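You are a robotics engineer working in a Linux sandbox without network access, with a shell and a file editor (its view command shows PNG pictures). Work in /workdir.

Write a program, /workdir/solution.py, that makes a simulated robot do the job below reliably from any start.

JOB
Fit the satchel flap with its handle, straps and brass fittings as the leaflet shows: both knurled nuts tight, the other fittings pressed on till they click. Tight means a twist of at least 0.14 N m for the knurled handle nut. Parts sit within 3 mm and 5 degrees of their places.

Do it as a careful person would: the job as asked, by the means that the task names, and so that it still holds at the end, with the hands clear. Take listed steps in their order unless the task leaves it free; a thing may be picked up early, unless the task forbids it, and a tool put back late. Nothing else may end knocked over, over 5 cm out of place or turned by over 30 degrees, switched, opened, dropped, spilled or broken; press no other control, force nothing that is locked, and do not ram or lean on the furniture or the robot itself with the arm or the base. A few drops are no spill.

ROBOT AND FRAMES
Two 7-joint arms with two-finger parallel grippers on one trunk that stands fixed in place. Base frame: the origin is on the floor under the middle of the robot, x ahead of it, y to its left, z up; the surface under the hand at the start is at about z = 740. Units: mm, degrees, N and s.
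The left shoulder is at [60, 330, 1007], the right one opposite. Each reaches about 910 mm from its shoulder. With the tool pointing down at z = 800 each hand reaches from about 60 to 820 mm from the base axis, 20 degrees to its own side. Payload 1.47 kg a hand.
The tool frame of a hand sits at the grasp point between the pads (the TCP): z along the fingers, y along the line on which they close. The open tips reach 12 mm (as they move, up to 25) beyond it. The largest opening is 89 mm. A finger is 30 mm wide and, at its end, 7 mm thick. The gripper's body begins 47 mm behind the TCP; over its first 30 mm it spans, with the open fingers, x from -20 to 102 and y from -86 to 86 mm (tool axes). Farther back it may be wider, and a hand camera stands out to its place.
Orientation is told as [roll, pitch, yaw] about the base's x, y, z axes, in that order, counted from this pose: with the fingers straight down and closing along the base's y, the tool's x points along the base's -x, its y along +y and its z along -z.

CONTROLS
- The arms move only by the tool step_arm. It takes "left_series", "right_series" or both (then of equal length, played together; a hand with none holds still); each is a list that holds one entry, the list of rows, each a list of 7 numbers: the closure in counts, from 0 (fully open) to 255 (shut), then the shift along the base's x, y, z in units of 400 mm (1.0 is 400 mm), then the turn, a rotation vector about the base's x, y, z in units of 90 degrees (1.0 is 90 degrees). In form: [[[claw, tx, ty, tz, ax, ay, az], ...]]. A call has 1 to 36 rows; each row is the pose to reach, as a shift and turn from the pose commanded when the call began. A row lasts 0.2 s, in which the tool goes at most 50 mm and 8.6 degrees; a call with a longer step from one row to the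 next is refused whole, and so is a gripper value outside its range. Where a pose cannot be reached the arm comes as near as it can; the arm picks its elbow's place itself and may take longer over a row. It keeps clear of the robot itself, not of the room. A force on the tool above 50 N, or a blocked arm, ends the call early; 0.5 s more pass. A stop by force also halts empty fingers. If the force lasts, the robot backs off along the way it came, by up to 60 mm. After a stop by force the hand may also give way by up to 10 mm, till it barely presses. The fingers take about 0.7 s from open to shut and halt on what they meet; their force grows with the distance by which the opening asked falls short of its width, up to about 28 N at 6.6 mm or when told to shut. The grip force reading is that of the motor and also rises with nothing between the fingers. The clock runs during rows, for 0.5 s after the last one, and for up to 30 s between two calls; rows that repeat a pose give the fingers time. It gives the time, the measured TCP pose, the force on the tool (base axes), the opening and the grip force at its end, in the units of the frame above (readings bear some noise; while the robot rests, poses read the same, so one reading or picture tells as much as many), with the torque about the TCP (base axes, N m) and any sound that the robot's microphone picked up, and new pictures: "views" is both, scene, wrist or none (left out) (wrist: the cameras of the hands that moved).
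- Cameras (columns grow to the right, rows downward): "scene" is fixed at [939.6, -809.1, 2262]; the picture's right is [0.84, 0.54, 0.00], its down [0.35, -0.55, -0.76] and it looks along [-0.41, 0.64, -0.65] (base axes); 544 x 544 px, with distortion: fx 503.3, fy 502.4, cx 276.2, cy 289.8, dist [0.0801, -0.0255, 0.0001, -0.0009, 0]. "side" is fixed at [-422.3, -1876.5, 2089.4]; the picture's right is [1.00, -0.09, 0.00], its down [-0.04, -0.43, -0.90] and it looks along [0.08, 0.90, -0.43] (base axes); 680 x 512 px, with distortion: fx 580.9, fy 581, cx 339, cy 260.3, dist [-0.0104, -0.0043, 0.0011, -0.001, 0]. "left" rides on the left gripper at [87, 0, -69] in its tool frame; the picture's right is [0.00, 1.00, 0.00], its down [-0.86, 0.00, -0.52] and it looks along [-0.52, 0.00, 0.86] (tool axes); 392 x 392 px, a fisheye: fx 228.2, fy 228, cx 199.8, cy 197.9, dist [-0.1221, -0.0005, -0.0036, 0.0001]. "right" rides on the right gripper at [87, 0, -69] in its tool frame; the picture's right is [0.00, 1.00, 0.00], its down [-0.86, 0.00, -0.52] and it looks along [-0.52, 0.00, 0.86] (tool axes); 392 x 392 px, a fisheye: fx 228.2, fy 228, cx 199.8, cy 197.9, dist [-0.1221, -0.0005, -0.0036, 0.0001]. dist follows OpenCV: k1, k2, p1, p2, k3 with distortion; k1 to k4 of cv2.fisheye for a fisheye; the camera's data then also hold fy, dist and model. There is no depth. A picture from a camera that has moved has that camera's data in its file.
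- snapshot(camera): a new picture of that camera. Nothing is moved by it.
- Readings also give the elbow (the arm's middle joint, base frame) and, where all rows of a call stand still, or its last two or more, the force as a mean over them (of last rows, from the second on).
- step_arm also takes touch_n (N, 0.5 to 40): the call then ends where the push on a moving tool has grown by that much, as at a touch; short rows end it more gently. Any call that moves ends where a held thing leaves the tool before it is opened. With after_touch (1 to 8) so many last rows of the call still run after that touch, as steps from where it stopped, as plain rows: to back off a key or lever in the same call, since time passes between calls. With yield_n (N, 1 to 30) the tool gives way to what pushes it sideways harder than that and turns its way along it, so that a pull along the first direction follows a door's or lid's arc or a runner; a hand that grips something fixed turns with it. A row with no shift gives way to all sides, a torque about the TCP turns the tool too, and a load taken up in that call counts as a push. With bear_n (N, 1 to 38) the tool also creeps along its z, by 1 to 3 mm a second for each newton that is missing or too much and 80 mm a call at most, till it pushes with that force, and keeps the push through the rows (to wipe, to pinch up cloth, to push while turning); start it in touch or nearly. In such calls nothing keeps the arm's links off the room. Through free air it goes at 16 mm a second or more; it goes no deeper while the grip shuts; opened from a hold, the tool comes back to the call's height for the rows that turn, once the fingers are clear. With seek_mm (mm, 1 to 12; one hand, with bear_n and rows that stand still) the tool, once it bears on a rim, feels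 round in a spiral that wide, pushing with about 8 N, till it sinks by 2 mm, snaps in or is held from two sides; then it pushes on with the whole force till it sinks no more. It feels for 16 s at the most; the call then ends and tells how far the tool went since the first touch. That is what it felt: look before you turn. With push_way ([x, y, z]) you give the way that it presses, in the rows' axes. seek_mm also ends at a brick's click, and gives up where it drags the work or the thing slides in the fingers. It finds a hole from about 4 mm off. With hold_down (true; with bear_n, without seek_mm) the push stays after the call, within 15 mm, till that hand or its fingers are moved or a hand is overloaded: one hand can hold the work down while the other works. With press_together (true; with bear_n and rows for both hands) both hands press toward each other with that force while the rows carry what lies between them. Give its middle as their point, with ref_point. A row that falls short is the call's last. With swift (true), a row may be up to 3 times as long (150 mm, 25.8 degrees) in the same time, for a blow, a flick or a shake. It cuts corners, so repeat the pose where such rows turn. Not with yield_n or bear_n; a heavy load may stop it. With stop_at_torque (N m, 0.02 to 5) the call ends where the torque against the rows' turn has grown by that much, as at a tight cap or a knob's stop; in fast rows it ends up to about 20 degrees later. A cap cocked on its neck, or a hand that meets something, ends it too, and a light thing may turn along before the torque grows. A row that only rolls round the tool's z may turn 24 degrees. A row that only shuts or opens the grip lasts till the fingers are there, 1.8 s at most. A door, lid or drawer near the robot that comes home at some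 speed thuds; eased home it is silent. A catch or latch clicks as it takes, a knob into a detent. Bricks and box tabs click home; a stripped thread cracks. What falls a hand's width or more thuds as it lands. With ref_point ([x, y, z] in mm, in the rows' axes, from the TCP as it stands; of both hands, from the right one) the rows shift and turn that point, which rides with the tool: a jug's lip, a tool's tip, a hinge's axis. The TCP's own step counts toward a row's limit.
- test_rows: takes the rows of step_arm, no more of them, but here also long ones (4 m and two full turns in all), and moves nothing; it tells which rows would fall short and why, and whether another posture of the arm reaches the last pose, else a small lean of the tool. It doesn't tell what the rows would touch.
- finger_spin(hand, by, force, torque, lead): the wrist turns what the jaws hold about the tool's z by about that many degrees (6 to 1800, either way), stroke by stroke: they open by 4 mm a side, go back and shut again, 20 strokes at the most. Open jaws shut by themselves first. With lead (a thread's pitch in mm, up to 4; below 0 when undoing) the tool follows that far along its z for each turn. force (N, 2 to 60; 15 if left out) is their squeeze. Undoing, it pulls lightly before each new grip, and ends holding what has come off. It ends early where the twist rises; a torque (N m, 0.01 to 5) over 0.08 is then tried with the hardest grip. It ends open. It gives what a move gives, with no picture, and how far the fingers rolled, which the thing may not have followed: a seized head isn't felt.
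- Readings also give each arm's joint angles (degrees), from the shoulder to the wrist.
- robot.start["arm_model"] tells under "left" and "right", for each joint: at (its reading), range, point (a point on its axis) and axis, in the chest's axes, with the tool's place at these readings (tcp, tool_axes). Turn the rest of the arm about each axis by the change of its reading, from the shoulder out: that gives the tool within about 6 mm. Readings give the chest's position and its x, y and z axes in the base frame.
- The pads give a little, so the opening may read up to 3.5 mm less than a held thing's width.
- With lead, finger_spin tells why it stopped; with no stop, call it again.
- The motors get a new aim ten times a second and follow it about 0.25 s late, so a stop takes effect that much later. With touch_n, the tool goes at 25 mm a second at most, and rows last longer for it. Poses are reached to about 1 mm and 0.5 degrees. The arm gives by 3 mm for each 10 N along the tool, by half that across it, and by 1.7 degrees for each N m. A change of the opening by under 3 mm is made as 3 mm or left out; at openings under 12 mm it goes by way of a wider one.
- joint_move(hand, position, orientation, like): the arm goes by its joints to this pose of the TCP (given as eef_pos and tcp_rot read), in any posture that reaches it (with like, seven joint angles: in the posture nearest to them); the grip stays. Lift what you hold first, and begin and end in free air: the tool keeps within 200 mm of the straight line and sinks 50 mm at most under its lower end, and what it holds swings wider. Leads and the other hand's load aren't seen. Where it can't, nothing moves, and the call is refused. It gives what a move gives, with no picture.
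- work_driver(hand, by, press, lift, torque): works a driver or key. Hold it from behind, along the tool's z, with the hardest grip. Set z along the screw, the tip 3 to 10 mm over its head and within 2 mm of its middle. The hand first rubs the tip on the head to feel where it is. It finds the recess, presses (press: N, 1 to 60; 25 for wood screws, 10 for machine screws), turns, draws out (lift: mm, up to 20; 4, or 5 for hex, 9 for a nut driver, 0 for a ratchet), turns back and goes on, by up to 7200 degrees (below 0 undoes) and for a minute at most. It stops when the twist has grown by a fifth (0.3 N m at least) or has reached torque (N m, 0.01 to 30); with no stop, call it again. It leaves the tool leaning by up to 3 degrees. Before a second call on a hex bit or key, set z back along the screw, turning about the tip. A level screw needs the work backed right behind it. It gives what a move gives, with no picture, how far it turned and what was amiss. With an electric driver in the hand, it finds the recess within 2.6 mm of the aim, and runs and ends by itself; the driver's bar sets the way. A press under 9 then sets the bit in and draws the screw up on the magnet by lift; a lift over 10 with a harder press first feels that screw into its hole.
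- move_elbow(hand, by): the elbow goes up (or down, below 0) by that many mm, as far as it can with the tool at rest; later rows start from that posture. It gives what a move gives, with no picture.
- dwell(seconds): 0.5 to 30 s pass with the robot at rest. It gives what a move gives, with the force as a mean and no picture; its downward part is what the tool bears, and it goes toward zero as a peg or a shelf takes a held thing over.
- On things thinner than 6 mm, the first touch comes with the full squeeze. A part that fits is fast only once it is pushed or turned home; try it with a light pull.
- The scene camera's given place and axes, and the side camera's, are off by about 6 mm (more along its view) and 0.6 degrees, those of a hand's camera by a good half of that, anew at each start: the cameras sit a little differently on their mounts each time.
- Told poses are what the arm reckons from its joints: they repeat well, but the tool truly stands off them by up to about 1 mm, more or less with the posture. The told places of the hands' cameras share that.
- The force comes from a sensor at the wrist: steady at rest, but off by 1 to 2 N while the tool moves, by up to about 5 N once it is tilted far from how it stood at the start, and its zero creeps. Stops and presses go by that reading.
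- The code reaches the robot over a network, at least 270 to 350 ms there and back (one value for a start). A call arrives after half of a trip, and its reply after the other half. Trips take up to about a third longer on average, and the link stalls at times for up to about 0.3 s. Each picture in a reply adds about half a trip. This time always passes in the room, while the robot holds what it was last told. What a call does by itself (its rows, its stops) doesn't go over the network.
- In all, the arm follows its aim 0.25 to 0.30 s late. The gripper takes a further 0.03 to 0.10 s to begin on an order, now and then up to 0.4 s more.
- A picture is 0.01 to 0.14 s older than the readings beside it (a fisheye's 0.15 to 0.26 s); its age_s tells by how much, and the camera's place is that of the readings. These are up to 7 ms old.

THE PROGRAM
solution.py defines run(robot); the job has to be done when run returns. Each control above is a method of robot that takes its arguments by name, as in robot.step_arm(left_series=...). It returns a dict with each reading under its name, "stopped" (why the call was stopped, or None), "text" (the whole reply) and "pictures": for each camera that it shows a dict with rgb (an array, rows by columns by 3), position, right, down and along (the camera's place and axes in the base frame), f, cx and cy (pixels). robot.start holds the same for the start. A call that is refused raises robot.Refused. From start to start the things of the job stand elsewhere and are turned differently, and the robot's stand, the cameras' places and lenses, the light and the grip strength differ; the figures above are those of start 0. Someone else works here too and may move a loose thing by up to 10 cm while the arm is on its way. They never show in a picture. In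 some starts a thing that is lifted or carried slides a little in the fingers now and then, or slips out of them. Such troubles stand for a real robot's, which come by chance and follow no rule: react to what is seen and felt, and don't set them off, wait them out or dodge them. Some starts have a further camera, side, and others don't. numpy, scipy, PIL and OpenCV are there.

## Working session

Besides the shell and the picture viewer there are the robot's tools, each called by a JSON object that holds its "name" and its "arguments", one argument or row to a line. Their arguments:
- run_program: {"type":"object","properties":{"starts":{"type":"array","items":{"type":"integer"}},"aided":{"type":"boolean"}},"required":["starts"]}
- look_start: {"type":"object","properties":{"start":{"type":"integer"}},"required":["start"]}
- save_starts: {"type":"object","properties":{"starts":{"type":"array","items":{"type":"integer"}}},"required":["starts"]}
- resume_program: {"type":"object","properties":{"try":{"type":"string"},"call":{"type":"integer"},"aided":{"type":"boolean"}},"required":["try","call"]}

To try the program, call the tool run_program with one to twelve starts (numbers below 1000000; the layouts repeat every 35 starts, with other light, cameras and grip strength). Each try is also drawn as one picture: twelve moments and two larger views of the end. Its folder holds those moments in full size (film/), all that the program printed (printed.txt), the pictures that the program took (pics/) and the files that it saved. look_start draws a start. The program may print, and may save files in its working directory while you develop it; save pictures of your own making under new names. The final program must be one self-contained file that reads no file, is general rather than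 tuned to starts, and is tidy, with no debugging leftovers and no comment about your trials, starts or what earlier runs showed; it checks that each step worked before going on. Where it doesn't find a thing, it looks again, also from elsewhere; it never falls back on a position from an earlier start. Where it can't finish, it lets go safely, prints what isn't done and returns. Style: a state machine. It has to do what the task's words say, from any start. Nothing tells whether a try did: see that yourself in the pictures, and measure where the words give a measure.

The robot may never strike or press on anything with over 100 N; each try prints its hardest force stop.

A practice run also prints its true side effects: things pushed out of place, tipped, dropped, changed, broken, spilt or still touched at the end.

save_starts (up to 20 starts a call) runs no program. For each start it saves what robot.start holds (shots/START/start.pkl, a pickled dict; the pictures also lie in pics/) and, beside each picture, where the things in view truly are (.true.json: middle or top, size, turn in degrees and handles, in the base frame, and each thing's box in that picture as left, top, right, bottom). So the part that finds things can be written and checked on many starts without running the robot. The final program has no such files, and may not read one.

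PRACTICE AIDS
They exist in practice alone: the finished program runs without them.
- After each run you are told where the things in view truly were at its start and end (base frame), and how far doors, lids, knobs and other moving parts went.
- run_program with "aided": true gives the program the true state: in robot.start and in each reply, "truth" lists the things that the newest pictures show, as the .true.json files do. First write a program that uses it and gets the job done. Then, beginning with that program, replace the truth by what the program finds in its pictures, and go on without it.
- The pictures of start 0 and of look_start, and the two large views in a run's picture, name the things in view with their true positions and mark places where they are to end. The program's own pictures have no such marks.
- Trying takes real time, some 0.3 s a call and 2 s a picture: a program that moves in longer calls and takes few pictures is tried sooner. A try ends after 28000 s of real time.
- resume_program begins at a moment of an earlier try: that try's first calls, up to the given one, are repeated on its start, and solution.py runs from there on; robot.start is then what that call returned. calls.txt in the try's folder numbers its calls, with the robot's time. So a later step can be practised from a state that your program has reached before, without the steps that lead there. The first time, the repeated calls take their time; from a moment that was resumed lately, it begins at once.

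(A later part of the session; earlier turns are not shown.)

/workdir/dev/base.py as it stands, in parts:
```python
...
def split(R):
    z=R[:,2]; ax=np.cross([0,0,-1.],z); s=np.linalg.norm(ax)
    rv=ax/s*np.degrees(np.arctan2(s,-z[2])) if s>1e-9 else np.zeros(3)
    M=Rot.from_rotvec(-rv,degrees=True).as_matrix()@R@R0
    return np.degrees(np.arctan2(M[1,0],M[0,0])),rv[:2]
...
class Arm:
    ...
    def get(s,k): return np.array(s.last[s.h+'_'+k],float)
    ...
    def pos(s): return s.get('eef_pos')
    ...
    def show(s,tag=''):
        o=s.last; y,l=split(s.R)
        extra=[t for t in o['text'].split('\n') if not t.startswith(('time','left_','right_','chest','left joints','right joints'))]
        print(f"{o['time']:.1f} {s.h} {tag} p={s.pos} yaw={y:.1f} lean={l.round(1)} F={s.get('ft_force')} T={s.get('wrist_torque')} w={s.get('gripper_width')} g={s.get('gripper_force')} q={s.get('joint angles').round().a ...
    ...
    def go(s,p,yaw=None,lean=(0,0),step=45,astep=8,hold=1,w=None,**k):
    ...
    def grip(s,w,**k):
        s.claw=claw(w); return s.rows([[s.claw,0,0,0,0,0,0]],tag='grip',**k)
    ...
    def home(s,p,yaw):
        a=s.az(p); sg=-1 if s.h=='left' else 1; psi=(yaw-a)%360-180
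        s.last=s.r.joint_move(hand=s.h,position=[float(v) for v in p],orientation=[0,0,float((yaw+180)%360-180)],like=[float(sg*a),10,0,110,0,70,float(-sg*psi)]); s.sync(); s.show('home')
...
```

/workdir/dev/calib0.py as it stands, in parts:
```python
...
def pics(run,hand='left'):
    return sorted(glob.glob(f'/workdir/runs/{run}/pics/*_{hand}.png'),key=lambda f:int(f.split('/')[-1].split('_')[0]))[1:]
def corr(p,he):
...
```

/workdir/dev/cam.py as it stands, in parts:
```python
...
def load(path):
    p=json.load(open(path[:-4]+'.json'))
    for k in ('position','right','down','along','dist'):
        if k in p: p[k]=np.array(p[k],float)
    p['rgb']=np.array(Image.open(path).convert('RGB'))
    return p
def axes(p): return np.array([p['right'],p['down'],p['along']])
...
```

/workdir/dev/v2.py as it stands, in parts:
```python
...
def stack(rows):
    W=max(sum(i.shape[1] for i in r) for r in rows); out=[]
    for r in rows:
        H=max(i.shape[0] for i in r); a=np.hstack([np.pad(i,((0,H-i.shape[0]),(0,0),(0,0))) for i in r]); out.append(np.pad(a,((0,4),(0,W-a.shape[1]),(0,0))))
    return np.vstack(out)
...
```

View /tmp/a.png

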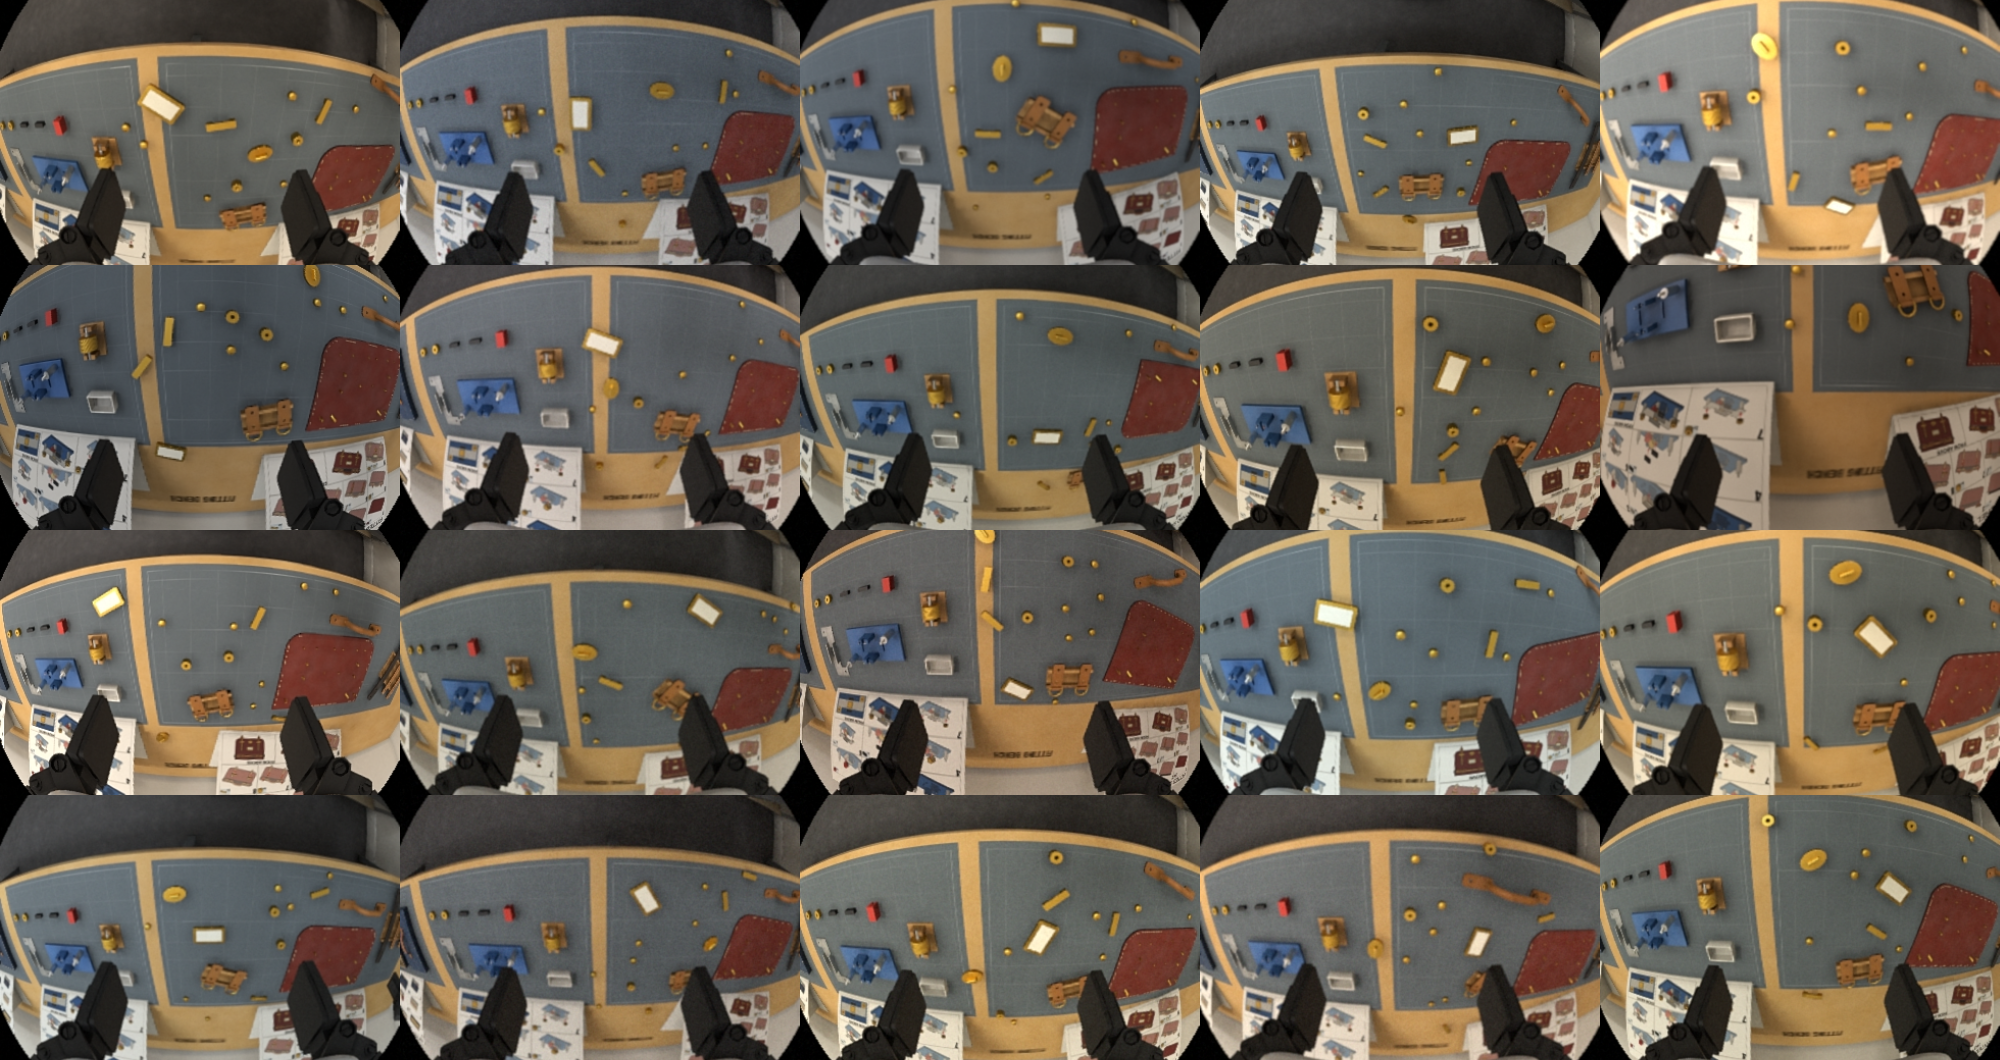

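```bash
cd /workdir/dev; cat > p0_head.py <<'E'
"""Fits the satchel flap with its handle, straps and brass fittings, in the leaflet's order.

Lengths are in mm and angles in degrees. A pose is (x, y, z, yaw) of a part's underside middle.
"""
import itertools

import cv2
import numpy as np
from scipy.optimize import least_squares
from scipy.spatial.transform import Rotation

UP = np.array([0.0, 0.0, 1.0])
TOOL_DOWN = np.diag([-1.0, 1.0, -1.0])
CAMERA_IN_TOOL = np.array([87.0, 0.0, -69.0])


def unit(v):
    v = np.asarray(v, float)
    return v / (np.linalg.norm(v, axis=-1, keepdims=True) + 1e-12)


def wrap(angle, period=360.0):
    return (angle + period / 2) % period - period / 2


def heading(yaw):
    return np.array([np.cos(np.radians(yaw)), np.sin(np.radians(yaw)), 0.0])


def bearing(v):
    return np.degrees(np.arctan2(v[1], v[0]))


def turn(rotvec):
    return Rotation.from_rotvec(rotvec, degrees=True).as_matrix()


def rotvec_of(matrix):
    return Rotation.from_matrix(matrix).as_rotvec(degrees=True)


def carry(poses, points):
    """Points of a part's own frame in the base frame, for one pose or an array of poses."""
    poses, points = np.asarray(poses, float), np.asarray(points, float)
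    poses = poses.reshape(poses.shape[:-1] + (1,) * (points.ndim - 1) + (4,))
    c, s = np.cos(np.radians(poses[..., 3])), np.sin(np.radians(poses[..., 3]))
    x, y, z = points[..., 0], points[..., 1], points[..., 2]
    return np.stack([poses[..., 0] + c * x - s * y, poses[..., 1] + s * x + c * y, poses[..., 2] + z], -1)


def local(pose, points):
    """Points of the base frame in a part's own frame."""
    return carry((0, 0, 0, -pose[3]), np.asarray(points, float) - np.asarray(pose[:3], float))


def compose(pose, inner):
    return np.append(carry(pose, inner[:3]), pose[3] + inner[3])
E
cat > p1_shapes.py <<'E'


# ---------------------------------------------------------------- the parts

def oval(a, b, x=0.0):
    t = np.linspace(0, 2 * np.pi, 48, endpoint=False)
    return np.stack([x + a * np.cos(t), b * np.sin(t)], 1)


def slab(x0, x1, half, radii):
    """Outline of a rectangle with rounded corners, anticlockwise from its +x, +y corner."""
    corners = zip((x1, x0, x0, x1), (half, half, -half, -half), np.broadcast_to(radii, 4))
    points = []
    for k, (x, y, r) in enumerate(corners):
        t = np.radians(np.linspace(0, 90, 7) + 90 * k)
        centre = np.array([x - r * (1 if k in (0, 3) else -1), y - r * np.sign(y)])
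        points.append(centre + r * np.stack([np.cos(t), np.sin(t)], 1))
    return np.vstack(points)


def along_outline(outline, spacing):
    """Evenly spread points of a closed outline, with their tangents."""
    ring = np.vstack([outline, outline[:1]])
    length = np.r_[0, np.cumsum(np.linalg.norm(np.diff(ring, axis=0), axis=1))]
    at = np.linspace(0, length[-1], max(12, int(length[-1] / spacing)), endpoint=False)

    def point(s):
        s = s % length[-1]
        return np.stack([np.interp(s, length, ring[:, 0]), np.interp(s, length, ring[:, 1]), 0 * s], 1)
    return point(at), unit(point(at + 0.3) - point(at - 0.3))


class Shape:
    """A kind of part: upright prisms (outline, low, high), marks on top, and how it is gripped."""

    def __init__(self, name, prisms, marks=(), dome=None, period=360, spacing=1.5):
        self.name, self.prisms, self.marks, self.dome, self.period = name, prisms, marks, dome, period
        self.rims = [(*along_outline(outline, spacing), low, high) for outline, low, high in prisms]
        self.drawn = [(*along_outline(outline, 0.8), z) for outline, z in marks]
        self.height = max(high for _, _, high in prisms) + (dome[2] if dome else 0)

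    def edges(self, eye):
        """Points and tangents of the edges seen from eye, all in the part's own frame."""
        points, tangents = [], []
        for p, t, low, high in self.rims:
            facing = np.einsum('ij,ij->i', np.cross(t, UP), unit(eye - p))
            shown = facing > -0.1 if self.dome else np.ones(len(p), bool)
            points += [p[shown] + high * UP, p[facing > 0.15] + low * UP]
            tangents += [t[shown], t[facing > 0.15]]
        for p, t, z in self.drawn:
            points.append(p + z * UP)
            tangents.append(t)
        if self.dome:
            radius, base, rise = self.dome
            size = np.array([radius, radius, rise])
            sight = unit((eye - base * UP) / size)
            side = unit(np.cross(sight, UP + 1e-3))
            t = np.linspace(0.15, np.pi - 0.15, 16)[:, None]
            back = np.cross(side, sight)
            points.append(base * UP + size * (side * np.cos(t) + back * np.sin(t)))
            tangents.append(unit(size * (back * np.cos(t) - side * np.sin(t))))
        return np.vstack(points), np.vstack(tangents)


def holes(places, radius, z):
    return [(oval(radius, radius, x), z) for x in places]


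STRAP_OUTLINE = np.array([[78, 11], [-61, 11], [-78, 0], [-61, -11], [78, -11]], float)
FLAP = Shape('satchel flap', [(slab(-145, 145, 105, (1, 1, 41, 41)), 0, 5)], spacing=6)
BAR = Shape('handle bar', [(slab(-131, 131, 14, 6), 0, 4)], holes((-118, -86, 86, 118), 2.9, 4), period=180, spacing=3)
STRAP = Shape('pointed strap', [(STRAP_OUTLINE, 0, 4)], holes((27, 64), 2.9, 4), spacing=3)
TAB = Shape('ring tab', [(slab(-41, 22, 12, (0.5, 4, 4, 0.5)), 0, 4)], holes((-29, 3), 2.9, 4), spacing=2.5)
HANDLE = Shape('rolled handle', [(slab(45, 100, 12, 8), 0, 4), (slab(-100, -45, 12, 8), 0, 4)],
               holes((-86, 86), 2.9, 4), period=180, spacing=2.5)
NUT = Shape('knurled handle nut', [(oval(9.3, 9.3), 0, 16)], holes((0,), 3.1, 16), period=0, spacing=1)
CAP = Shape('rivet cap', [(oval(7, 7), 0, 6)], dome=(7, 6, 3.5), period=0, spacing=1)
KEEPER = Shape('strap keeper', [(slab(-23, 23, 6, 1.5), 0, 8.5)], period=180, spacing=1)
FRAME = Shape('name card frame', [(slab(-32, 32, 19, 3), 0, 8)], [(slab(-26, 26, 13, 0.5), 8)], period=180)
LOCK = Shape('oval turn lock', [(oval(22, 15), 0, 7), (slab(-11, 11, 3, 1), 7, 17)], period=180)
E
cat > p2_view.py <<'E'


# ---------------------------------------------------------------- pictures

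def tip_reach(opening):
    """How far the fingertips stand beyond the TCP."""
    return np.interp(opening, (0, 12, 28, 45, 60, 75, 89), (25.0, 24.9, 24.2, 22.6, 20.2, 16.7, 12.0))


class View:
    """One picture of a hand camera, white-balanced on the gripper's body."""
    ZOOM = 3

    def __init__(self, picture, mount, tcp, tool, opening):
        u, _, v = np.linalg.svd(np.array([picture['right'], picture['down'], picture['along']], float))
        self.told_axes, self.told_eye = u @ v, np.array(picture['position'], float)
        self.focus = np.array([picture['f'], picture['fy']])
        self.middle = np.array([picture['cx'], picture['cy']])
        self.dist = np.array(picture['dist'], float)
        self.tcp, self.tool, self.opening = tcp, tool, opening
        self.remount(mount)
        raw = picture['rgb'].astype(np.float32)
        rows, columns = raw.shape[:2]
        white = np.median(raw[int(0.91 * rows):int(0.97 * rows), int(0.38 * columns):int(0.64 * columns)], (0, 1))
        self.rgb = raw * (white.mean() / white)
        self.clear = self.unhidden(rows, columns)
        self.slopes = {}

    def remount(self, mount):
        """Applies the camera's offset from its told place: a shift and a turn in its own axes."""
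        self.eye = self.told_eye + mount[:3] @ self.told_axes
        self.axes = turn(mount[3:]).T @ self.told_axes

    def project(self, points):
        c = (points - self.eye) @ self.axes.T
        r = np.hypot(c[..., 0], c[..., 1]) + 1e-9
        t = np.minimum(np.arctan2(r, c[..., 2]), 1.4)
        t2, k = t * t, self.dist
        scale = t * (1 + t2 * (k[0] + t2 * (k[1] + t2 * (k[2] + t2 * k[3])))) / r
        return c[..., :2] * scale[..., None] * self.focus + self.middle

    def unhidden(self, rows, columns):
        """Mask of the pixels that show the room and not the gripper or the lens's rim."""
        mask = np.zeros((rows, columns), np.uint8)
        cv2.circle(mask, tuple(int(c) for c in self.middle), int(0.86 * self.focus[0]), 1, -1)
        tip, half = tip_reach(self.opening), self.opening / 2
        boxes = [((-20, 38), (-90, 90), (-75, -46))]
        for side in (-1, 1):
            boxes += [((-16, 16), (side * (half - 0.3), side * (half + 8.5)), (tip - 14, tip + 1)),
                      ((-16, 16), (side * (half - 0.3), side * (half + 16)), (tip - 45, tip - 13)),
                      ((-19, 19), (side * max(half - 3, 0), side * (half + 40)), (-50, tip - 38))]
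        for box in boxes:
            corners = np.array(list(itertools.product(*(np.linspace(a, b, 5) for a, b in box))))
            outline = self.project(self.tcp + corners @ self.tool.T).round().astype(np.int32)
            cv2.fillConvexPoly(mask, cv2.convexHull(outline), 0)
        return cv2.erode(mask, np.ones((3, 3), np.uint8))

    @staticmethod
    def sample(image, uv, mode=cv2.INTER_LINEAR):
        flat = uv.reshape(-1, 2).astype(np.float32)
        count = len(flat)
        flat = np.pad(flat, ((0, -count % 1024), (0, 0))).reshape(-1, 1024, 2)
        values = cv2.remap(image, flat, None, mode)
        return values.reshape((-1,) + image.shape[2:])[:count].reshape(uv.shape[:-1] + image.shape[2:])

    def sees(self, points):
        return self.sample(self.clear, self.project(points), cv2.INTER_NEAREST) > 0

    def edge_strength(self, uv, normals, blur):
        """How strongly the colour changes across the given directions."""
        if blur not in self.slopes:
            tone = cv2.GaussianBlur(np.log(self.rgb + 25), (0, 0), blur)
            grey = tone.mean(2, keepdims=True)
            tone = cv2.resize(grey + 1.6 * (tone - grey), None, fx=self.ZOOM, fy=self.ZOOM, interpolation=cv2.INTER_LANCZOS4)
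            gain = self.ZOOM * np.hypot(blur, 0.9) / 8
            self.slopes[blur] = [cv2.Sobel(tone, -1, 1 - k, k, scale=gain) for k in (0, 1)]
        at = (uv + 0.5) * self.ZOOM - 0.5
        slope = sum(self.sample(self.slopes[blur][k], at) * normals[..., k:k + 1] for k in (0, 1))
        return np.linalg.norm(slope, axis=-1)


def edge_scores(view, shape, poses, blur, centre):
    """For each pose, the summed edge evidence along the shape's edges, and the number of points used."""
    points, tangents = shape.edges(local(centre, view.eye))
    shown = view.sees(carry(centre, points))
    if shown.sum() < 6:
        return np.zeros(len(poses)), 0
    points, tangents = points[shown], tangents[shown]
    uv = view.project(carry(poses, points))
    way = unit(view.project(carry(centre, points + 0.1 * tangents)) - view.project(carry(centre, points)))
    strength = view.edge_strength(uv, way[:, ::-1] * [1, -1], blur)
    return (strength / (strength + 0.25)).sum(1), len(points)


def fit_edges(views, shape, pose, span=4.0, swing=4.0, rise=0.0):
    """The pose near the given one at which the shape's edges fit the pictures best, and their score."""
    pose = np.array(pose, float)
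    size = np.abs(np.vstack([outline for outline, _, _ in shape.prisms])).max()
    reach = np.array([span, span, rise, swing if shape.period else 0.0])
    step = np.array([1.0, 1.0, 1.0, np.degrees(1.0 / size)])
    score = 0.0
    for blur, shrink in ((1.2, 1.0), (0.6, 0.4), (0.6, 0.16), (0.6, 0.06)):
        counts = np.ceil(reach / (step * shrink) - 1e-6).astype(int)
        moves = np.array(list(itertools.product(*(np.arange(-n, n + 1) for n in counts)))) * step * shrink
        results = [edge_scores(view, shape, pose + moves, blur, pose) for view in views]
        scores = sum(total for total, _ in results) / max(sum(count for _, count in results), 1)
        pose, score = pose + moves[scores.argmax()], scores.max()
        reach = np.minimum(reach, 1.2 * step * shrink)
    return pose, score
E
cat > dv.py <<'E'
import sys,glob,json,pickle,time
import numpy as np
from PIL import Image
np.set_printoptions(suppress=True,linewidth=170,precision=2)
exec(''.join(open(f).read() for f in sorted(glob.glob('/workdir/dev/p[0-9]_*.py'))))
from cam import load
def pics(run,hand='left'):
    return sorted(glob.glob(f'/workdir/runs/{run}/pics/*_{hand}.png'),key=lambda f:int(f.split('/')[-1].split('_')[0]))[1:]
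def mkview(f,mount=np.zeros(6),opening=89):
    p=load(f); A=np.array([p['right'],p['down'],p['along']]); 
    B=np.array([[0,1,0],[-.8553,0,-.5182],[-.5182,0,.8553]]); tool=A.T@B
    return View(p,np.array(mount,float),p['position']-tool@CAMERA_IN_TOOL,tool,opening)
def draw(v,items,zoom=4,box=None,gain=1.3,mask=True):
    im=np.clip(v.rgb*gain,0,255)
    if mask: im[v.clear==0]+=np.array([0,30,60])
    im=cv2.resize(np.clip(im,0,255).astype(np.uint8),None,fx=zoom,fy=zoom,interpolation=cv2.INTER_CUBIC)
    al=[]
    for sh,pose in items:
        P,_=sh.edges(local(pose,v.eye)); uv=(v.project(carry(pose,P))+.5)*zoom-.5; al.append(uv)
        for u in uv: cv2.circle(im,(int(round(u[0]*8)),int(round(u[1]*8))),6,(0,255,255),-1,cv2.LINE_AA,3)
    if box=='auto':
        al=np.vstack(al); a=np.clip(al.min(0)-8*zoom,0,None).astype(int); b=(al.max(0)+8*zoom).astype(int); im=im[a[1]:b[1],a[0]:b[0]]
    elif box is not None: im=im[box[1]*zoom:box[3]*zoom,box[0]*zoom:box[2]*zoom]
    return im
def sheet(ims,width=1900,out='/tmp/a.png'):
    rows=[[]];w=0
    for i in ims:
        if i.size==0: continue
        if i.shape[1]>width: i=i[:,:width]
        if w+i.shape[1]>width: rows.append([]);w=0
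        rows[-1].append(i);w+=i.shape[1]+3
    o=[]
    for r in rows:
        H=max(i.shape[0] for i in r); a=np.hstack([np.pad(i,((0,H-i.shape[0]+3),(0,3),(0,0))) for i in r]); o.append(a)
    W=max(a.shape[1] for a in o)
    Image.fromarray(np.vstack([np.pad(a,((0,0),(0,W-a.shape[1]),(0,0))) for a in o])).save(out)
E
cat > t1.py <<'E'
from dv import *
x=pickle.load(open('cal5.pkl','rb')); m=x[:6]
V=[mkview(f,m) for f in pics('005_start5')]
ims=[]
for sh,pose,idx in ((BAR,(511,534,755,-11),(24,25,26)),(STRAP,(535,651,755,-11),(28,29,30)),(HANDLE,(377,321,741,92),(32,33,34)),(TAB,(611,69,755,12),(36,37,38,39)),(NUT,(456,14,741,0),(40,41,42,43)),(KEEPER,(456,-135,741,-7),(44,45,46,47)),(CAP,(390,104,741,0),(48,49,50,51)),(LOCK,(340,88,741,0),(48,49,50,51)),(FRAME,(712,-150,741,60),(36,37,38))):
    t=time.time()
    if sh in(LOCK,FRAME):
        best=max((fit_edges([V[i] for i in idx[:2]],sh,np.array(pose)+[a,b,0,0],6,90) for a in(-12,0,12) for b in (-12,0,12)),key=lambda r:r[1]) ; pose=best[0]
    p,s=fit_edges([V[i] for i in idx],sh,pose,rise=2); print(sh.name,p,s,time.time()-t)
    for i in idx:
        q,s=fit_edges([V[i]],sh,p+[1.3,-.8,0,1]); print('    ',q-p,round(s,2))
    for i in (idx[1],idx[-1]): ims.append(draw(V[i],[(sh,p)],6 if sh in(NUT,CAP,KEEPER,LOCK,FRAME,TAB) else 2,'auto'))
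ims.append(draw(V[1],[],1))
sheet(ims)
E
python3 t1.py
```

```text
handle bar [511.46 532.84 755.44 -11.24] 0.4609399374331436 1.906682014465332
     [0.24 0.1  0.   0.08] 0.47
     [-0.16  0.26  0.   -0.11] 0.47
     [-0.2  -0.3   0.   -0.02] 0.47
pointed strap [535.3  650.6  755.38 -11.31] 0.5470360887275573 0.9109528064727783
     [ 0.36 -0.14  0.    0.15] 0.55
     [-0.1  -0.04  0.   -0.04] 0.54
     [-0.14  0.14  0.    0.02] 0.56
rolled handle [377.16 319.6  740.82  91.62] 0.5174565500813998 1.060450792312622
     [ 0.14 -0.04  0.    0.  ] 0.52
     [ 0.06 -0.1   0.   -0.01] 0.52
     [-0.2   0.52  0.   -0.05] 0.52
ring tab [611.76  68.1  755.06  11.97] 0.5542420750104189 0.9078047275543213
     [-0.4  -0.2   0.    0.36] 0.54
     [ 0.08  0.14  0.   -0.01] 0.55
     [-0.1   0.42  0.    1.  ] 0.55
     [ 0.2   0.1   0.   -0.12] 0.59
knurled handle nut [455.24  13.34 740.56   0.  ] 0.6448124620924693 0.29313135147094727
     [ 0.3 -0.3  0.   1. ] 0.67
     [0.24 0.1  0.   1.  ] 0.7
     [0.   0.36 0.   1.  ] 0.66
     [-0.48 -0.14  0.    1.  ] 0.61
strap keeper [ 455.4  -136.3   741.     -6.75] 0.6170930955951172 0.9624025821685791
     [ 0.46 -0.02  0.   -0.15] 0.66
     [-0.46  0.04  0.   -0.15] 0.69
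     [ 0.14 -0.1   0.    0.  ] 0.64
     [-0.2   0.26  0.    0.75] 0.53
rivet cap [390.7  103.3  741.76   0.  ] 0.6092108519939076 0.2560715675354004
     [0.   0.14 0.   1.  ] 0.61
     [-0.16 -0.04  0.    1.  ] 0.62
     [ 0.06 -0.1   0.    1.  ] 0.61
     [-0.04 -0.02  0.    1.  ] 0.61
oval turn lock [340.66  90.74 741.9    5.16] 0.551481039329997 3.5123445987701416
     [0.  0.1 0.  0.9] 0.54
     [ 0.14  0.1   0.   -0.41] 0.6
     [-0.04 -0.3   0.    0.06] 0.55
     [-0.1   0.14  0.   -1.14] 0.54
name card frame [ 686.16 -175.84  737.08  -43.56] 0.0 0.06921839714050293
     [-4.62 -6.72  0.   -7.81] 0.0
     [-4.62 -6.72  0.   -7.81] 0.0
     [-4.62 -6.72  0.   -7.81] 0.0
```

View /tmp/a.png

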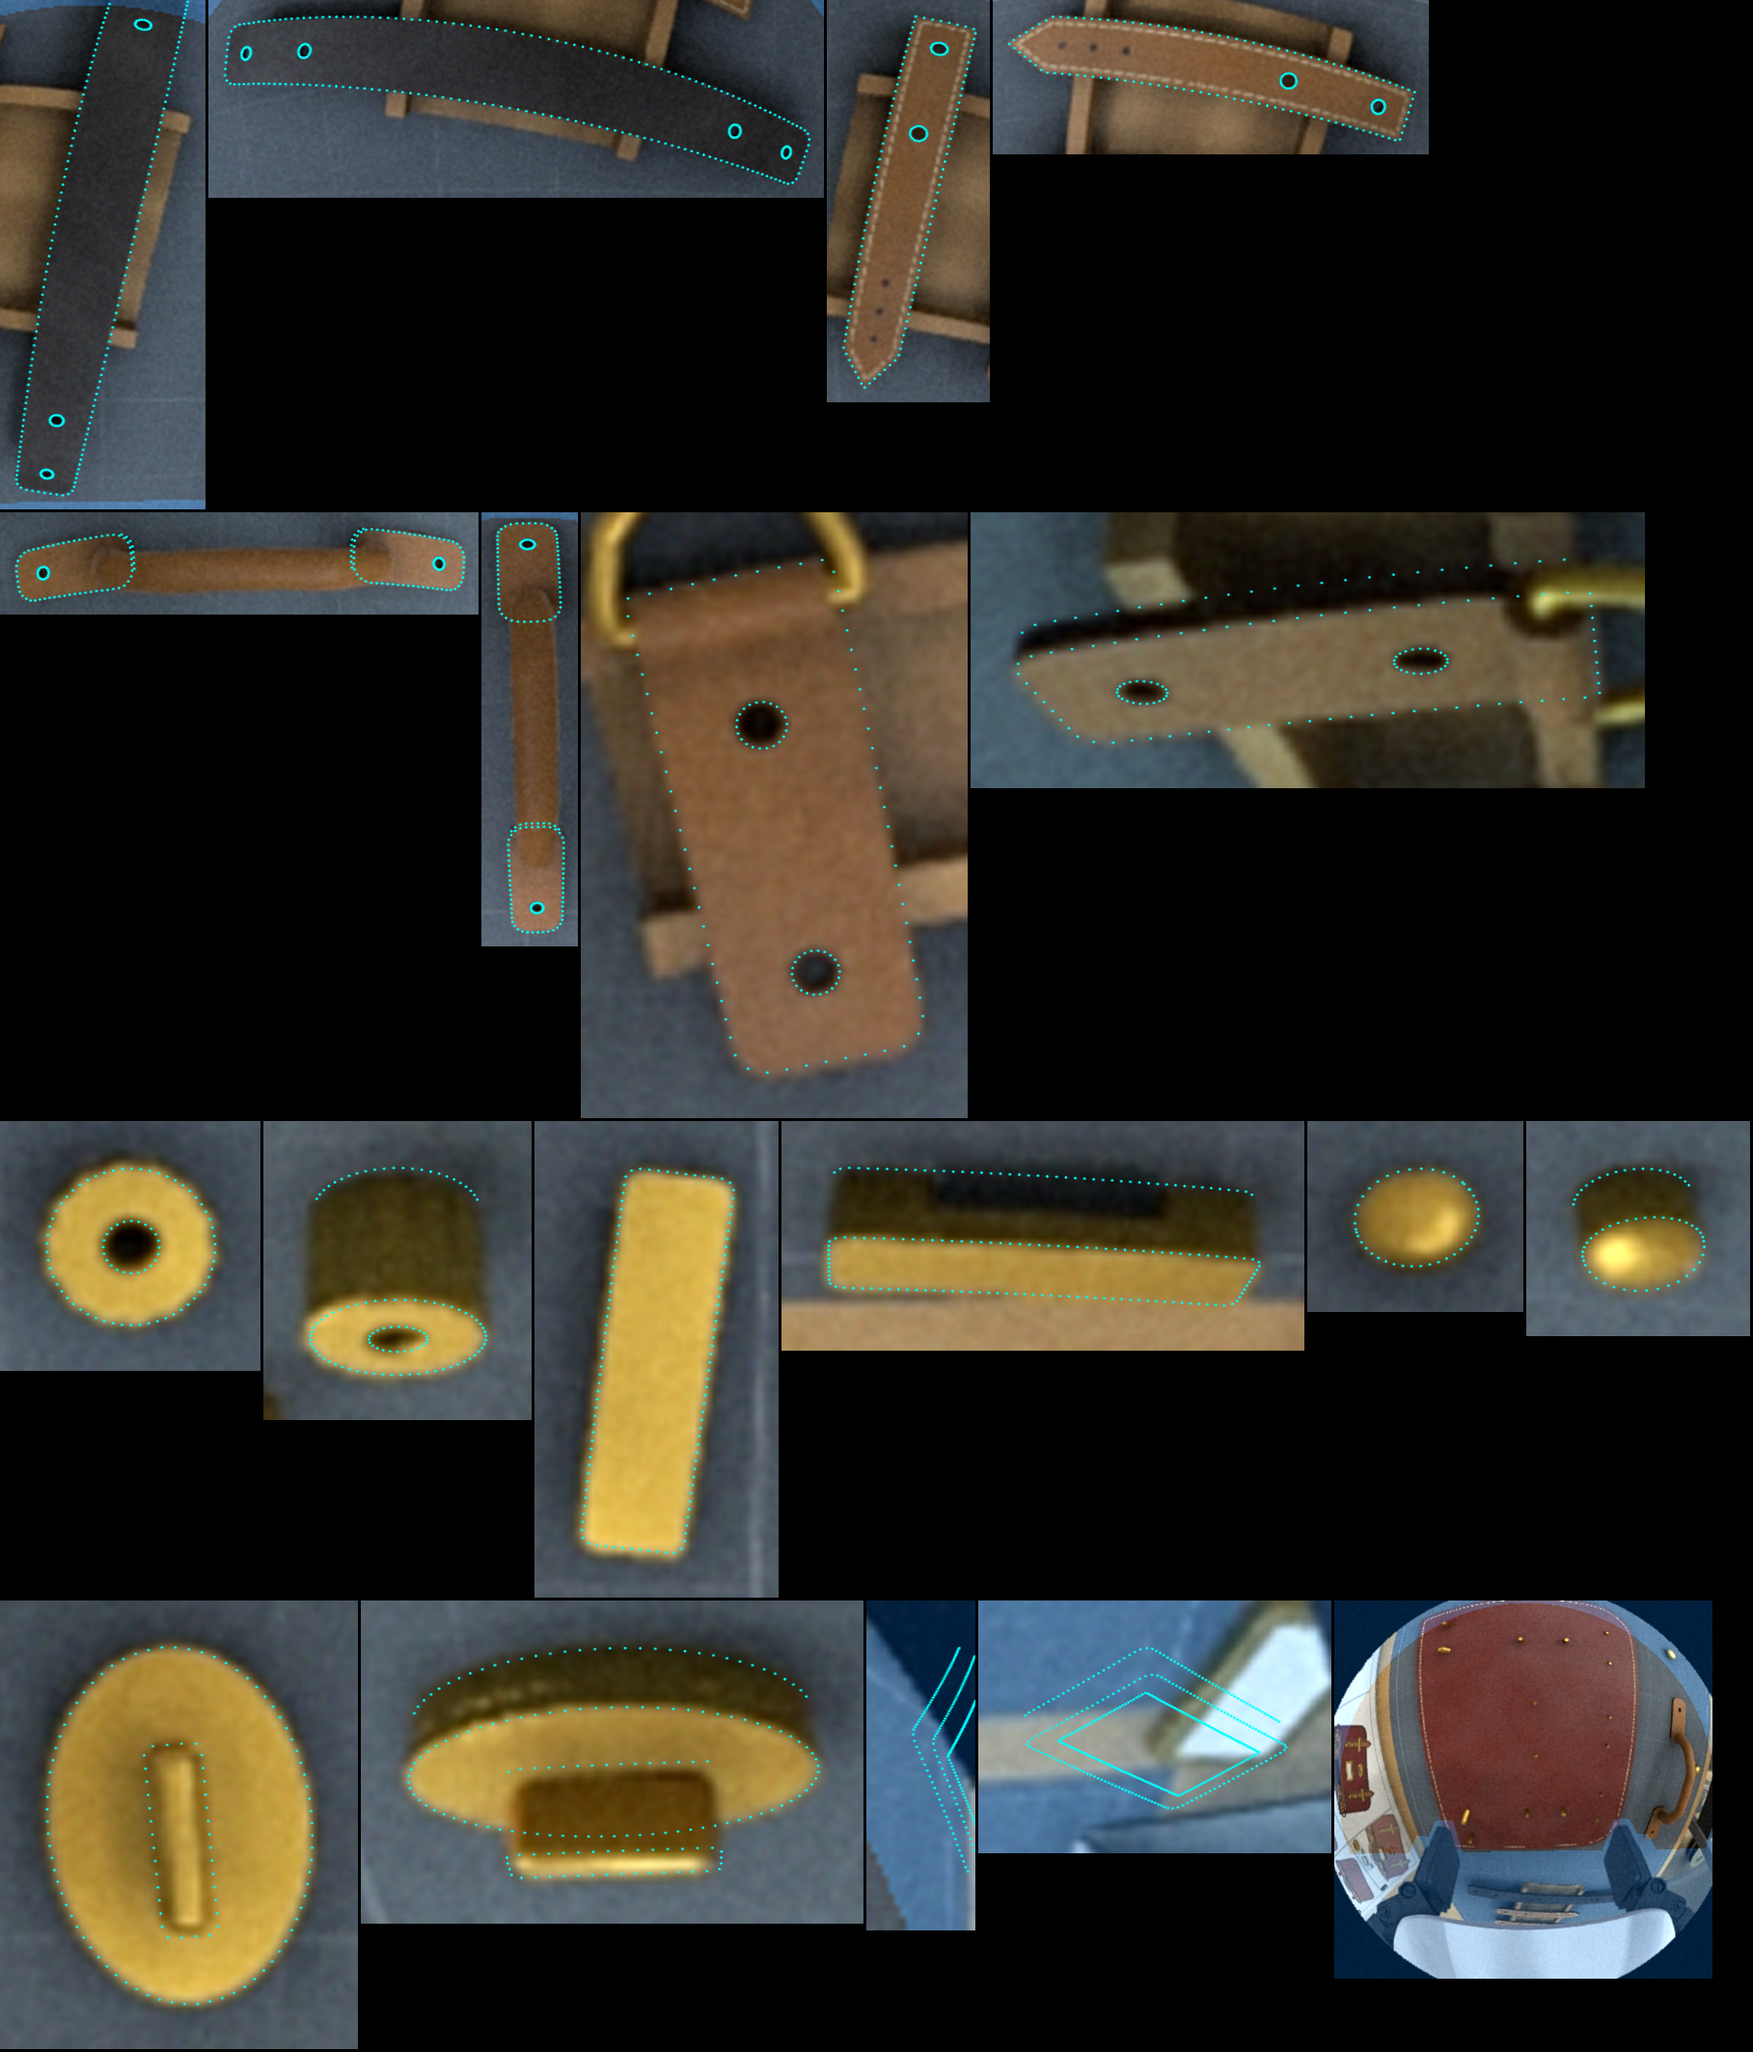

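```bash
cd /workdir/dev; cat > xlib.py <<'E'
MOUNT=np.array([-4.24,1.86,-3.59,-.11,.47,.21])
FP=np.array([546.35,276.7,741.1,-88.02])
def view(A):
    o=A.last
    pic=o['pictures'][A.h] if A.h in o.get('pictures',{}) else A.r.snapshot(camera=A.h)['pictures'][A.h]
    return View(pic,MOUNT,A.pos,A.R,float(A.get('gripper_width')))
def truth(A,name):
    for t in A.last.get('truth',[]):
        if name in t['name']: print('   T',t['name'],t['centre'],t['yaw'],t['tilt'],t['foot_top_z'])
def pick(A,pose,at,tipz,width,yawoff,lift=25,wopen=None):
    """at: grip point in the part frame; tipz: tip height"""
    g=carry(pose,[at[0],at[1],0]); z=tipz+tip_reach(width); yaw=pose[3]+yawoff
    A.go([*A.pos[:2],max(A.pos[2],850)]); A.go([g[0],g[1],850],yaw,w=wopen or width+14)
    A.go([g[0],g[1],z+12],yaw); A.go([g[0],g[1],z],yaw,step=5,touch_n=8)
    p=A.pos.copy(); y=split(A.R)[0]
    A.grip(0); p=A.pos.copy(); y=split(A.R)[0]
    held=np.r_[local(np.r_[p,y],pose[:3]),pose[3]-y]
    A.go([g[0],g[1],z+lift],yaw,step=10,views='wrist'); print('held',held.round(2))
    return held
def toolfor(target,held):
    yaw=target[3]-held[3]; return np.array(target[:3])-carry((0,0,0,yaw),held[:3]),yaw
E
cat > e5.py <<'E'
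def run(robot):
    L=Arm(robot,'left'); Rr=Arm(robot,'right')
    Rr.home([350,-400,1000],180)
    L.home([450,300,950],180)
    L.verbose=False
    for w in (89,70,50,38,26,14,0):
        L.go([370,520,775],180,w=w,hold=4); L.go([370,520,745],180,step=2,touch_n=3); L.show('touch')
        o=robot.dwell(seconds=.5); print('    ',o['left_eef_pos'],o['left_ft_force'])
        L.go([370,520,780],180)
    L.go([546,278,800],180,w=14,hold=4);L.go([546,278,780],180);L.go([546,278,755],180,step=2,touch_n=3); L.show('touch flap')
    L.go([546,278,850],180)
    L.verbose=True
    held=pick(L,np.array([511.46,532.84,754,-11.24]),(0,0),754.7,28,180); held[1]=0;held[3]=180
    tgt=compose(FP,np.array([0,70,0,0])); tgt[2]=745; p,yaw=toolfor(tgt,held)
    L.go(p+[0,0,35],yaw,views='wrist',step=25,hold=2); truth(L,'bar')
    L.go(p+[0,0,23],yaw,views='wrist',hold=2)
    L.go(p+[0,0,-2],yaw,step=2,touch_n=5,views='wrist'); truth(L,'bar'); truth(L,'flap')
E
mk(){ cat base.py p[0-9]_*.py xlib.py $1 > ../solution.py; }; mk e5.py
```

```text
(no output)
```

{"name": "run_program", "arguments": {
  "starts": [5],
  "aided": true
}}

```text
start 5: the program ran to its end; ended at 86 s after 43 calls; force stops 0; side effects: none; picture: runs/006_start5/film.png
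truly, at the start (base frame, mm): satchel flap middle [546.0, 278.0, 753.0], turned -88.0 degrees; handle bar middle [511.0, 534.0, 756.0], turned -11.0 degrees; pointed strap middle [524.0, 592.0, 756.0], turned -101.0 degrees; pointed strap middle [535.0, 651.0, 756.0], turned -101.0 degrees; ring tab middle [611.0, 69.0, 758.0], turned 12.0 degrees; ring tab middle [624.0, 10.0, 758.0], turned 12.0 degrees; rolled handle middle [377.0, 321.0, 765.0], turned 92.0 degrees; knurled handle nut middle [456.0, 14.0, 748.0], turned -108.0 degrees; strap keeper middle [456.0, -135.0, 744.0], turned -7.0 degrees; knurled handle nut middle [431.0, -40.0, 748.0], turned 134.0 degrees; strap keeper middle [515.0, -183.0, 744.0], turned 139.0 degrees; rivet cap middle [324.0, 307.0, 745.0], turned -30.0 degrees; rivet cap middle [390.0, 104.0, 745.0], turned 8.0 degrees; rivet cap middle [391.0, 164.0, 745.0], turned 38.0 degrees; rivet cap middle [511.0, 54.0, 745.0], turned 131.0 degrees; rivet cap middle [486.0, -39.0, 745.0], turned 60.0 degrees
truly, at the end (base frame, mm): satchel flap middle [546.0, 278.0, 753.0], turned -88.0 degrees; handle bar middle [510.0, 542.0, 756.0], turned 6.0 degrees; pointed strap middle [524.0, 593.0, 756.0], turned -101.0 degrees; pointed strap middle [535.0, 651.0, 756.0], turned -101.0 degrees; ring tab middle [611.0, 69.0, 758.0], turned 12.0 degrees; ring tab middle [624.0, 10.0, 758.0], turned 12.0 degrees; rolled handle middle [377.0, 321.0, 765.0], turned 92.0 degrees; knurled handle nut middle [456.0, 14.0, 748.0], turned -108.0 degrees; strap keeper middle [456.0, -135.0, 744.0], turned -7.0 degrees; knurled handle nut middle [431.0, -40.0, 748.0], turned 134.0 degrees; strap keeper middle [515.0, -183.0, 744.0], turned 139.0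 degrees; rivet cap middle [324.0, 307.0, 745.0], turned -30.0 degrees; rivet cap middle [390.0, 104.0, 745.0], turned 8.0 degrees; rivet cap middle [391.0, 164.0, 745.0], turned 38.0 degrees; rivet cap middle [511.0, 54.0, 745.0], turned 131.0 degrees; rivet cap middle [486.0, -39.0, 745.0], turned 60.0 degrees
 was asked; the commanded pose now lies on the row's line, as far along as the tool got"]
     [370.2, 520.3, 769.0] [-0.6, -0.2, 0.8]
64.1 left touch flap p=[546.4 278.3 770.4] yaw=179.9 lean=[-0.1 -0.1] F=[ 0.  -0.8  0.1] T=[ 0.12  0.   -0.01] w=14.1 g=0.0 q=[ 11  22  -5 124   3  34   4] stopped in row 8 (left hand): the force on the tool changed by as much as was asked; the commanded pose now lies on the row's line, as far along as the tool got ["stopped in row 8 (left hand): the force on the tool changed by as much as was asked; the commanded pose now lies on the row's line, as far along as the tool got"]
67.0 left go p=[545.2 277.7 849.6] yaw=-179.6 lean=[0.3 0.2] F=[ 0.  -0.5  0.4] T=[ 0.09 -0.01 -0.01] w=14.1 g=0.1 q=[ 12  13  -5 122   1  46   6]  
69.4 left go p=[511.7 532.8 849.7] yaw=168.9 lean=[ 0.3 -0.1] F=[-0.2 -0.7  0.2] T=[ 0.12 -0.02  0.  ] w=41.9 g=0.1 q=[-10  14 -15 121   5  46 -39]  
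71.0 left go p=[510.9 533.3 790.4] yaw=168.9 lean=[ 0.3 -0.1] F=[-0.2 -0.5  0.3] T=[ 0.08 -0.03  0.  ] w=41.9 g=0.1 q=[-11  21 -14 123   7  37 -40]  
72.9 left go p=[512.8 533.6 784.2] yaw=168.9 lean=[ 0.6 -0.1] F=[-0.4 -1.1  2.1] T=[ 0.07 -0.04  0.01] w=41.9 g=0.1 q=[-11  22 -13 123   8  36 -40] stopped in row 4 (left hand): the force on the tool changed by as much as was asked; the commanded pose now lies on the row's line, as far along as the tool got ["stopped in row 4 (left hand): the force on the tool changed by as much as was asked; the commanded pose now lies on the row's line, as far along as the tool got"]
74.5 left grip p=[513.2 533.9 783.2] yaw=169.0 lean=[ 0.6 -0.2] F=[ 0.  -0.5  0.4] T=[0.07 0.   0.  ] w=0.0 g=15.8 q=[-11  22 -13 123   8  36 -40]  
76.0 left go p=[511.4 532.6 803. ] yaw=169.0 lean=[-0.1 -0.1] F=[-0.2 -0.7 -0.1] T=[ 0.12 -0.03  0.  ] w=0.0 g=16.2 q=[-11  19 -14 122   7  39 -40]  
held [   1.51    1.37  -29.2  -180.24]
79.9 left go p=[616.1 277.5 809.1] yaw=91.8 lean=[-0.2 -0. ] F=[ 0.  -0.3  0.1] T=[0.05 0.   0.  ] w=0.0 g=15.7 q=[ -1  28   7 106  -4  46 -80]  
   T handle bar [510.0, 542.0, 756.0] 6.0 0 [754.0, 758.0]
81.5 left go p=[616.2 277.7 797.1] yaw=91.9 lean=[-0.2  0.1] F=[ 0.  -0.1  0.2] T=[0.03 0.   0.  ] w=0.0 g=15.8 q=[ -1  30   7 107  -4  44 -80]  
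85.3 left go p=[616.9 277.6 771.6] yaw=91.9 lean=[-0.2  0.1] F=[ 0.  -0.4  0.2] T=[ 0.05  0.   -0.01] w=0.0 g=16.2 q=[ -1  32   6 107  -5  41 -80]  
   T handle bar [510.0, 542.0, 756.0] 6.0 0 [754.0, 758.0]
   T satchel flap [546.0, 278.0, 753.0] -88.0 0 [740.0, 765.0]
```

```bash
head -20 /workdir/runs/006_start5/printed.txt | cut -c1-260
```

```text
3.6 right home p=[ 349.6 -400.4 1000. ] yaw=179.9 lean=[ 0.1 -0.2] F=[0. 0. 0.] T=[-0.01  0.    0.  ] w=89.0 g=0.0 q=[-13 -36   0 143   0  72 -14]  
7.7 left home p=[450.2 299.6 950. ] yaw=-179.8 lean=[-0.   0.2] F=[-0.1 -0.3  0.1] T=[ 0.05 -0.02  0.  ] w=89.0 g=0.0 q=[  5 -14  -1 134   0  60   5]  
14.0 left touch p=[369.9 520.5 756. ] yaw=179.9 lean=[ 0.2 -0.2] F=[-0.2 -0.4  1. ] T=[ 0.06 -0.01  0.01] w=89.0 g=0.3 q=[-10   7 -20 151   7  22 -37] stopped in row 12 (left hand): the force on the tool changed by as much as was asked; the commanded pose now 
     [370.0, 520.6, 756.1] [-0.3, -0.3, 0.8]
21.4 left touch p=[370.5 520.2 763.1] yaw=179.9 lean=[-0.1 -0.1] F=[-0.3 -0.8  1.1] T=[0.12 0.   0.02] w=70.1 g=0.1 q=[-10   6 -21 151   6  24 -36] stopped in row 9 (left hand): the force on the tool changed by as much as was asked; the commanded pose now lies
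     [370.0, 519.9, 763.1] [0.1, -0.5, 0.6]
28.1 left touch p=[369.7 519.9 767.3] yaw=-179.6 lean=[-0.2 -0.1] F=[-0.2 -0.5  1.4] T=[0.07 0.03 0.01] w=49.9 g=0.1 q=[-10   5 -21 151   5  24 -35] stopped in row 6 (left hand): the force on the tool changed by as much as was asked; the commanded pose now lie
     [369.8, 520.1, 767.3] [-0.4, -0.3, 1.1]
34.8 left touch p=[370.6 520.  768.9] yaw=179.9 lean=[0.3 0.1] F=[-0.4 -0.4  0.9] T=[ 0.05 -0.06  0.  ] w=38.1 g=0.1 q=[ -9   5 -21 151   3  24 -34] stopped in row 6 (left hand): the force on the tool changed by as much as was asked; the commanded pose now lie
     [370.6, 520.1, 769.0] [-0.3, -0.6, 0.8]
41.4 left touch p=[370.  520.4 769.6] yaw=179.9 lean=[-0.1 -0.1] F=[-0.5  0.   1.1] T=[ 0.   -0.02  0.01] w=25.9 g=0.0 q=[-10   5 -21 151   4  25 -35] stopped in row 5 (left hand): the force on the tool changed by as much as was asked; the commanded pose now l
     [370.0, 520.5, 769.7] [-0.4, 0.0, 1.0]
47.9 left touch p=[370.5 519.5 770.1] yaw=179.9 lean=[-0.1 -0.1] F=[-0.4 -0.4  1.1] T=[ 0.05 -0.02  0.01] w=14.1 g=0.1 q=[-10   4 -21 151   4  25 -35] stopped in row 5 (left hand): the force on the tool changed by as much as was asked; the commanded pose now l
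     [370.5, 519.6, 770.1] [-0.2, -0.4, 1.1]
54.4 left touch p=[370.2 520.2 768.9] yaw=179.9 lean=[0.  0.5] F=[-0.6 -0.3  0.8] T=[ 0.04 -0.05  0.01] w=0.0 g=23.1 q=[-10   5 -21 151   4  25 -34] stopped in row 5 (left hand): the force on the tool changed by as much as was asked; the commanded pose now lie
     [370.2, 520.3, 769.0] [-0.6, -0.2, 0.8]
64.1 left touch flap p=[546.4 278.3 770.4] yaw=179.9 lean=[-0.1 -0.1] F=[ 0.  -0.8  0.1] T=[ 0.12  0.   -0.01] w=14.1 g=0.0 q=[ 11  22  -5 124   3  34   4] stopped in row 8 (left hand): the force on the tool changed by as much as was asked; the commanded pose 
67.0 left go p=[545.2 277.7 849.6] yaw=-179.6 lean=[0.3 0.2] F=[ 0.  -0.5  0.4] T=[ 0.09 -0.01 -0.01] w=14.1 g=0.1 q=[ 12  13  -5 122   1  46   6]  
69.4 left go p=[511.7 532.8 849.7] yaw=168.9 lean=[ 0.3 -0.1] F=[-0.2 -0.7  0.2] T=[ 0.12 -0.02  0.  ] w=41.9 g=0.1 q=[-10  14 -15 121   5  46 -39]  
71.0 left go p=[510.9 533.3 790.4] yaw=168.9 lean=[ 0.3 -0.1] F=[-0.2 -0.5  0.3] T=[ 0.08 -0.03  0.  ] w=41.9 g=0.1 q=[-11  21 -14 123   7  37 -40]  
```

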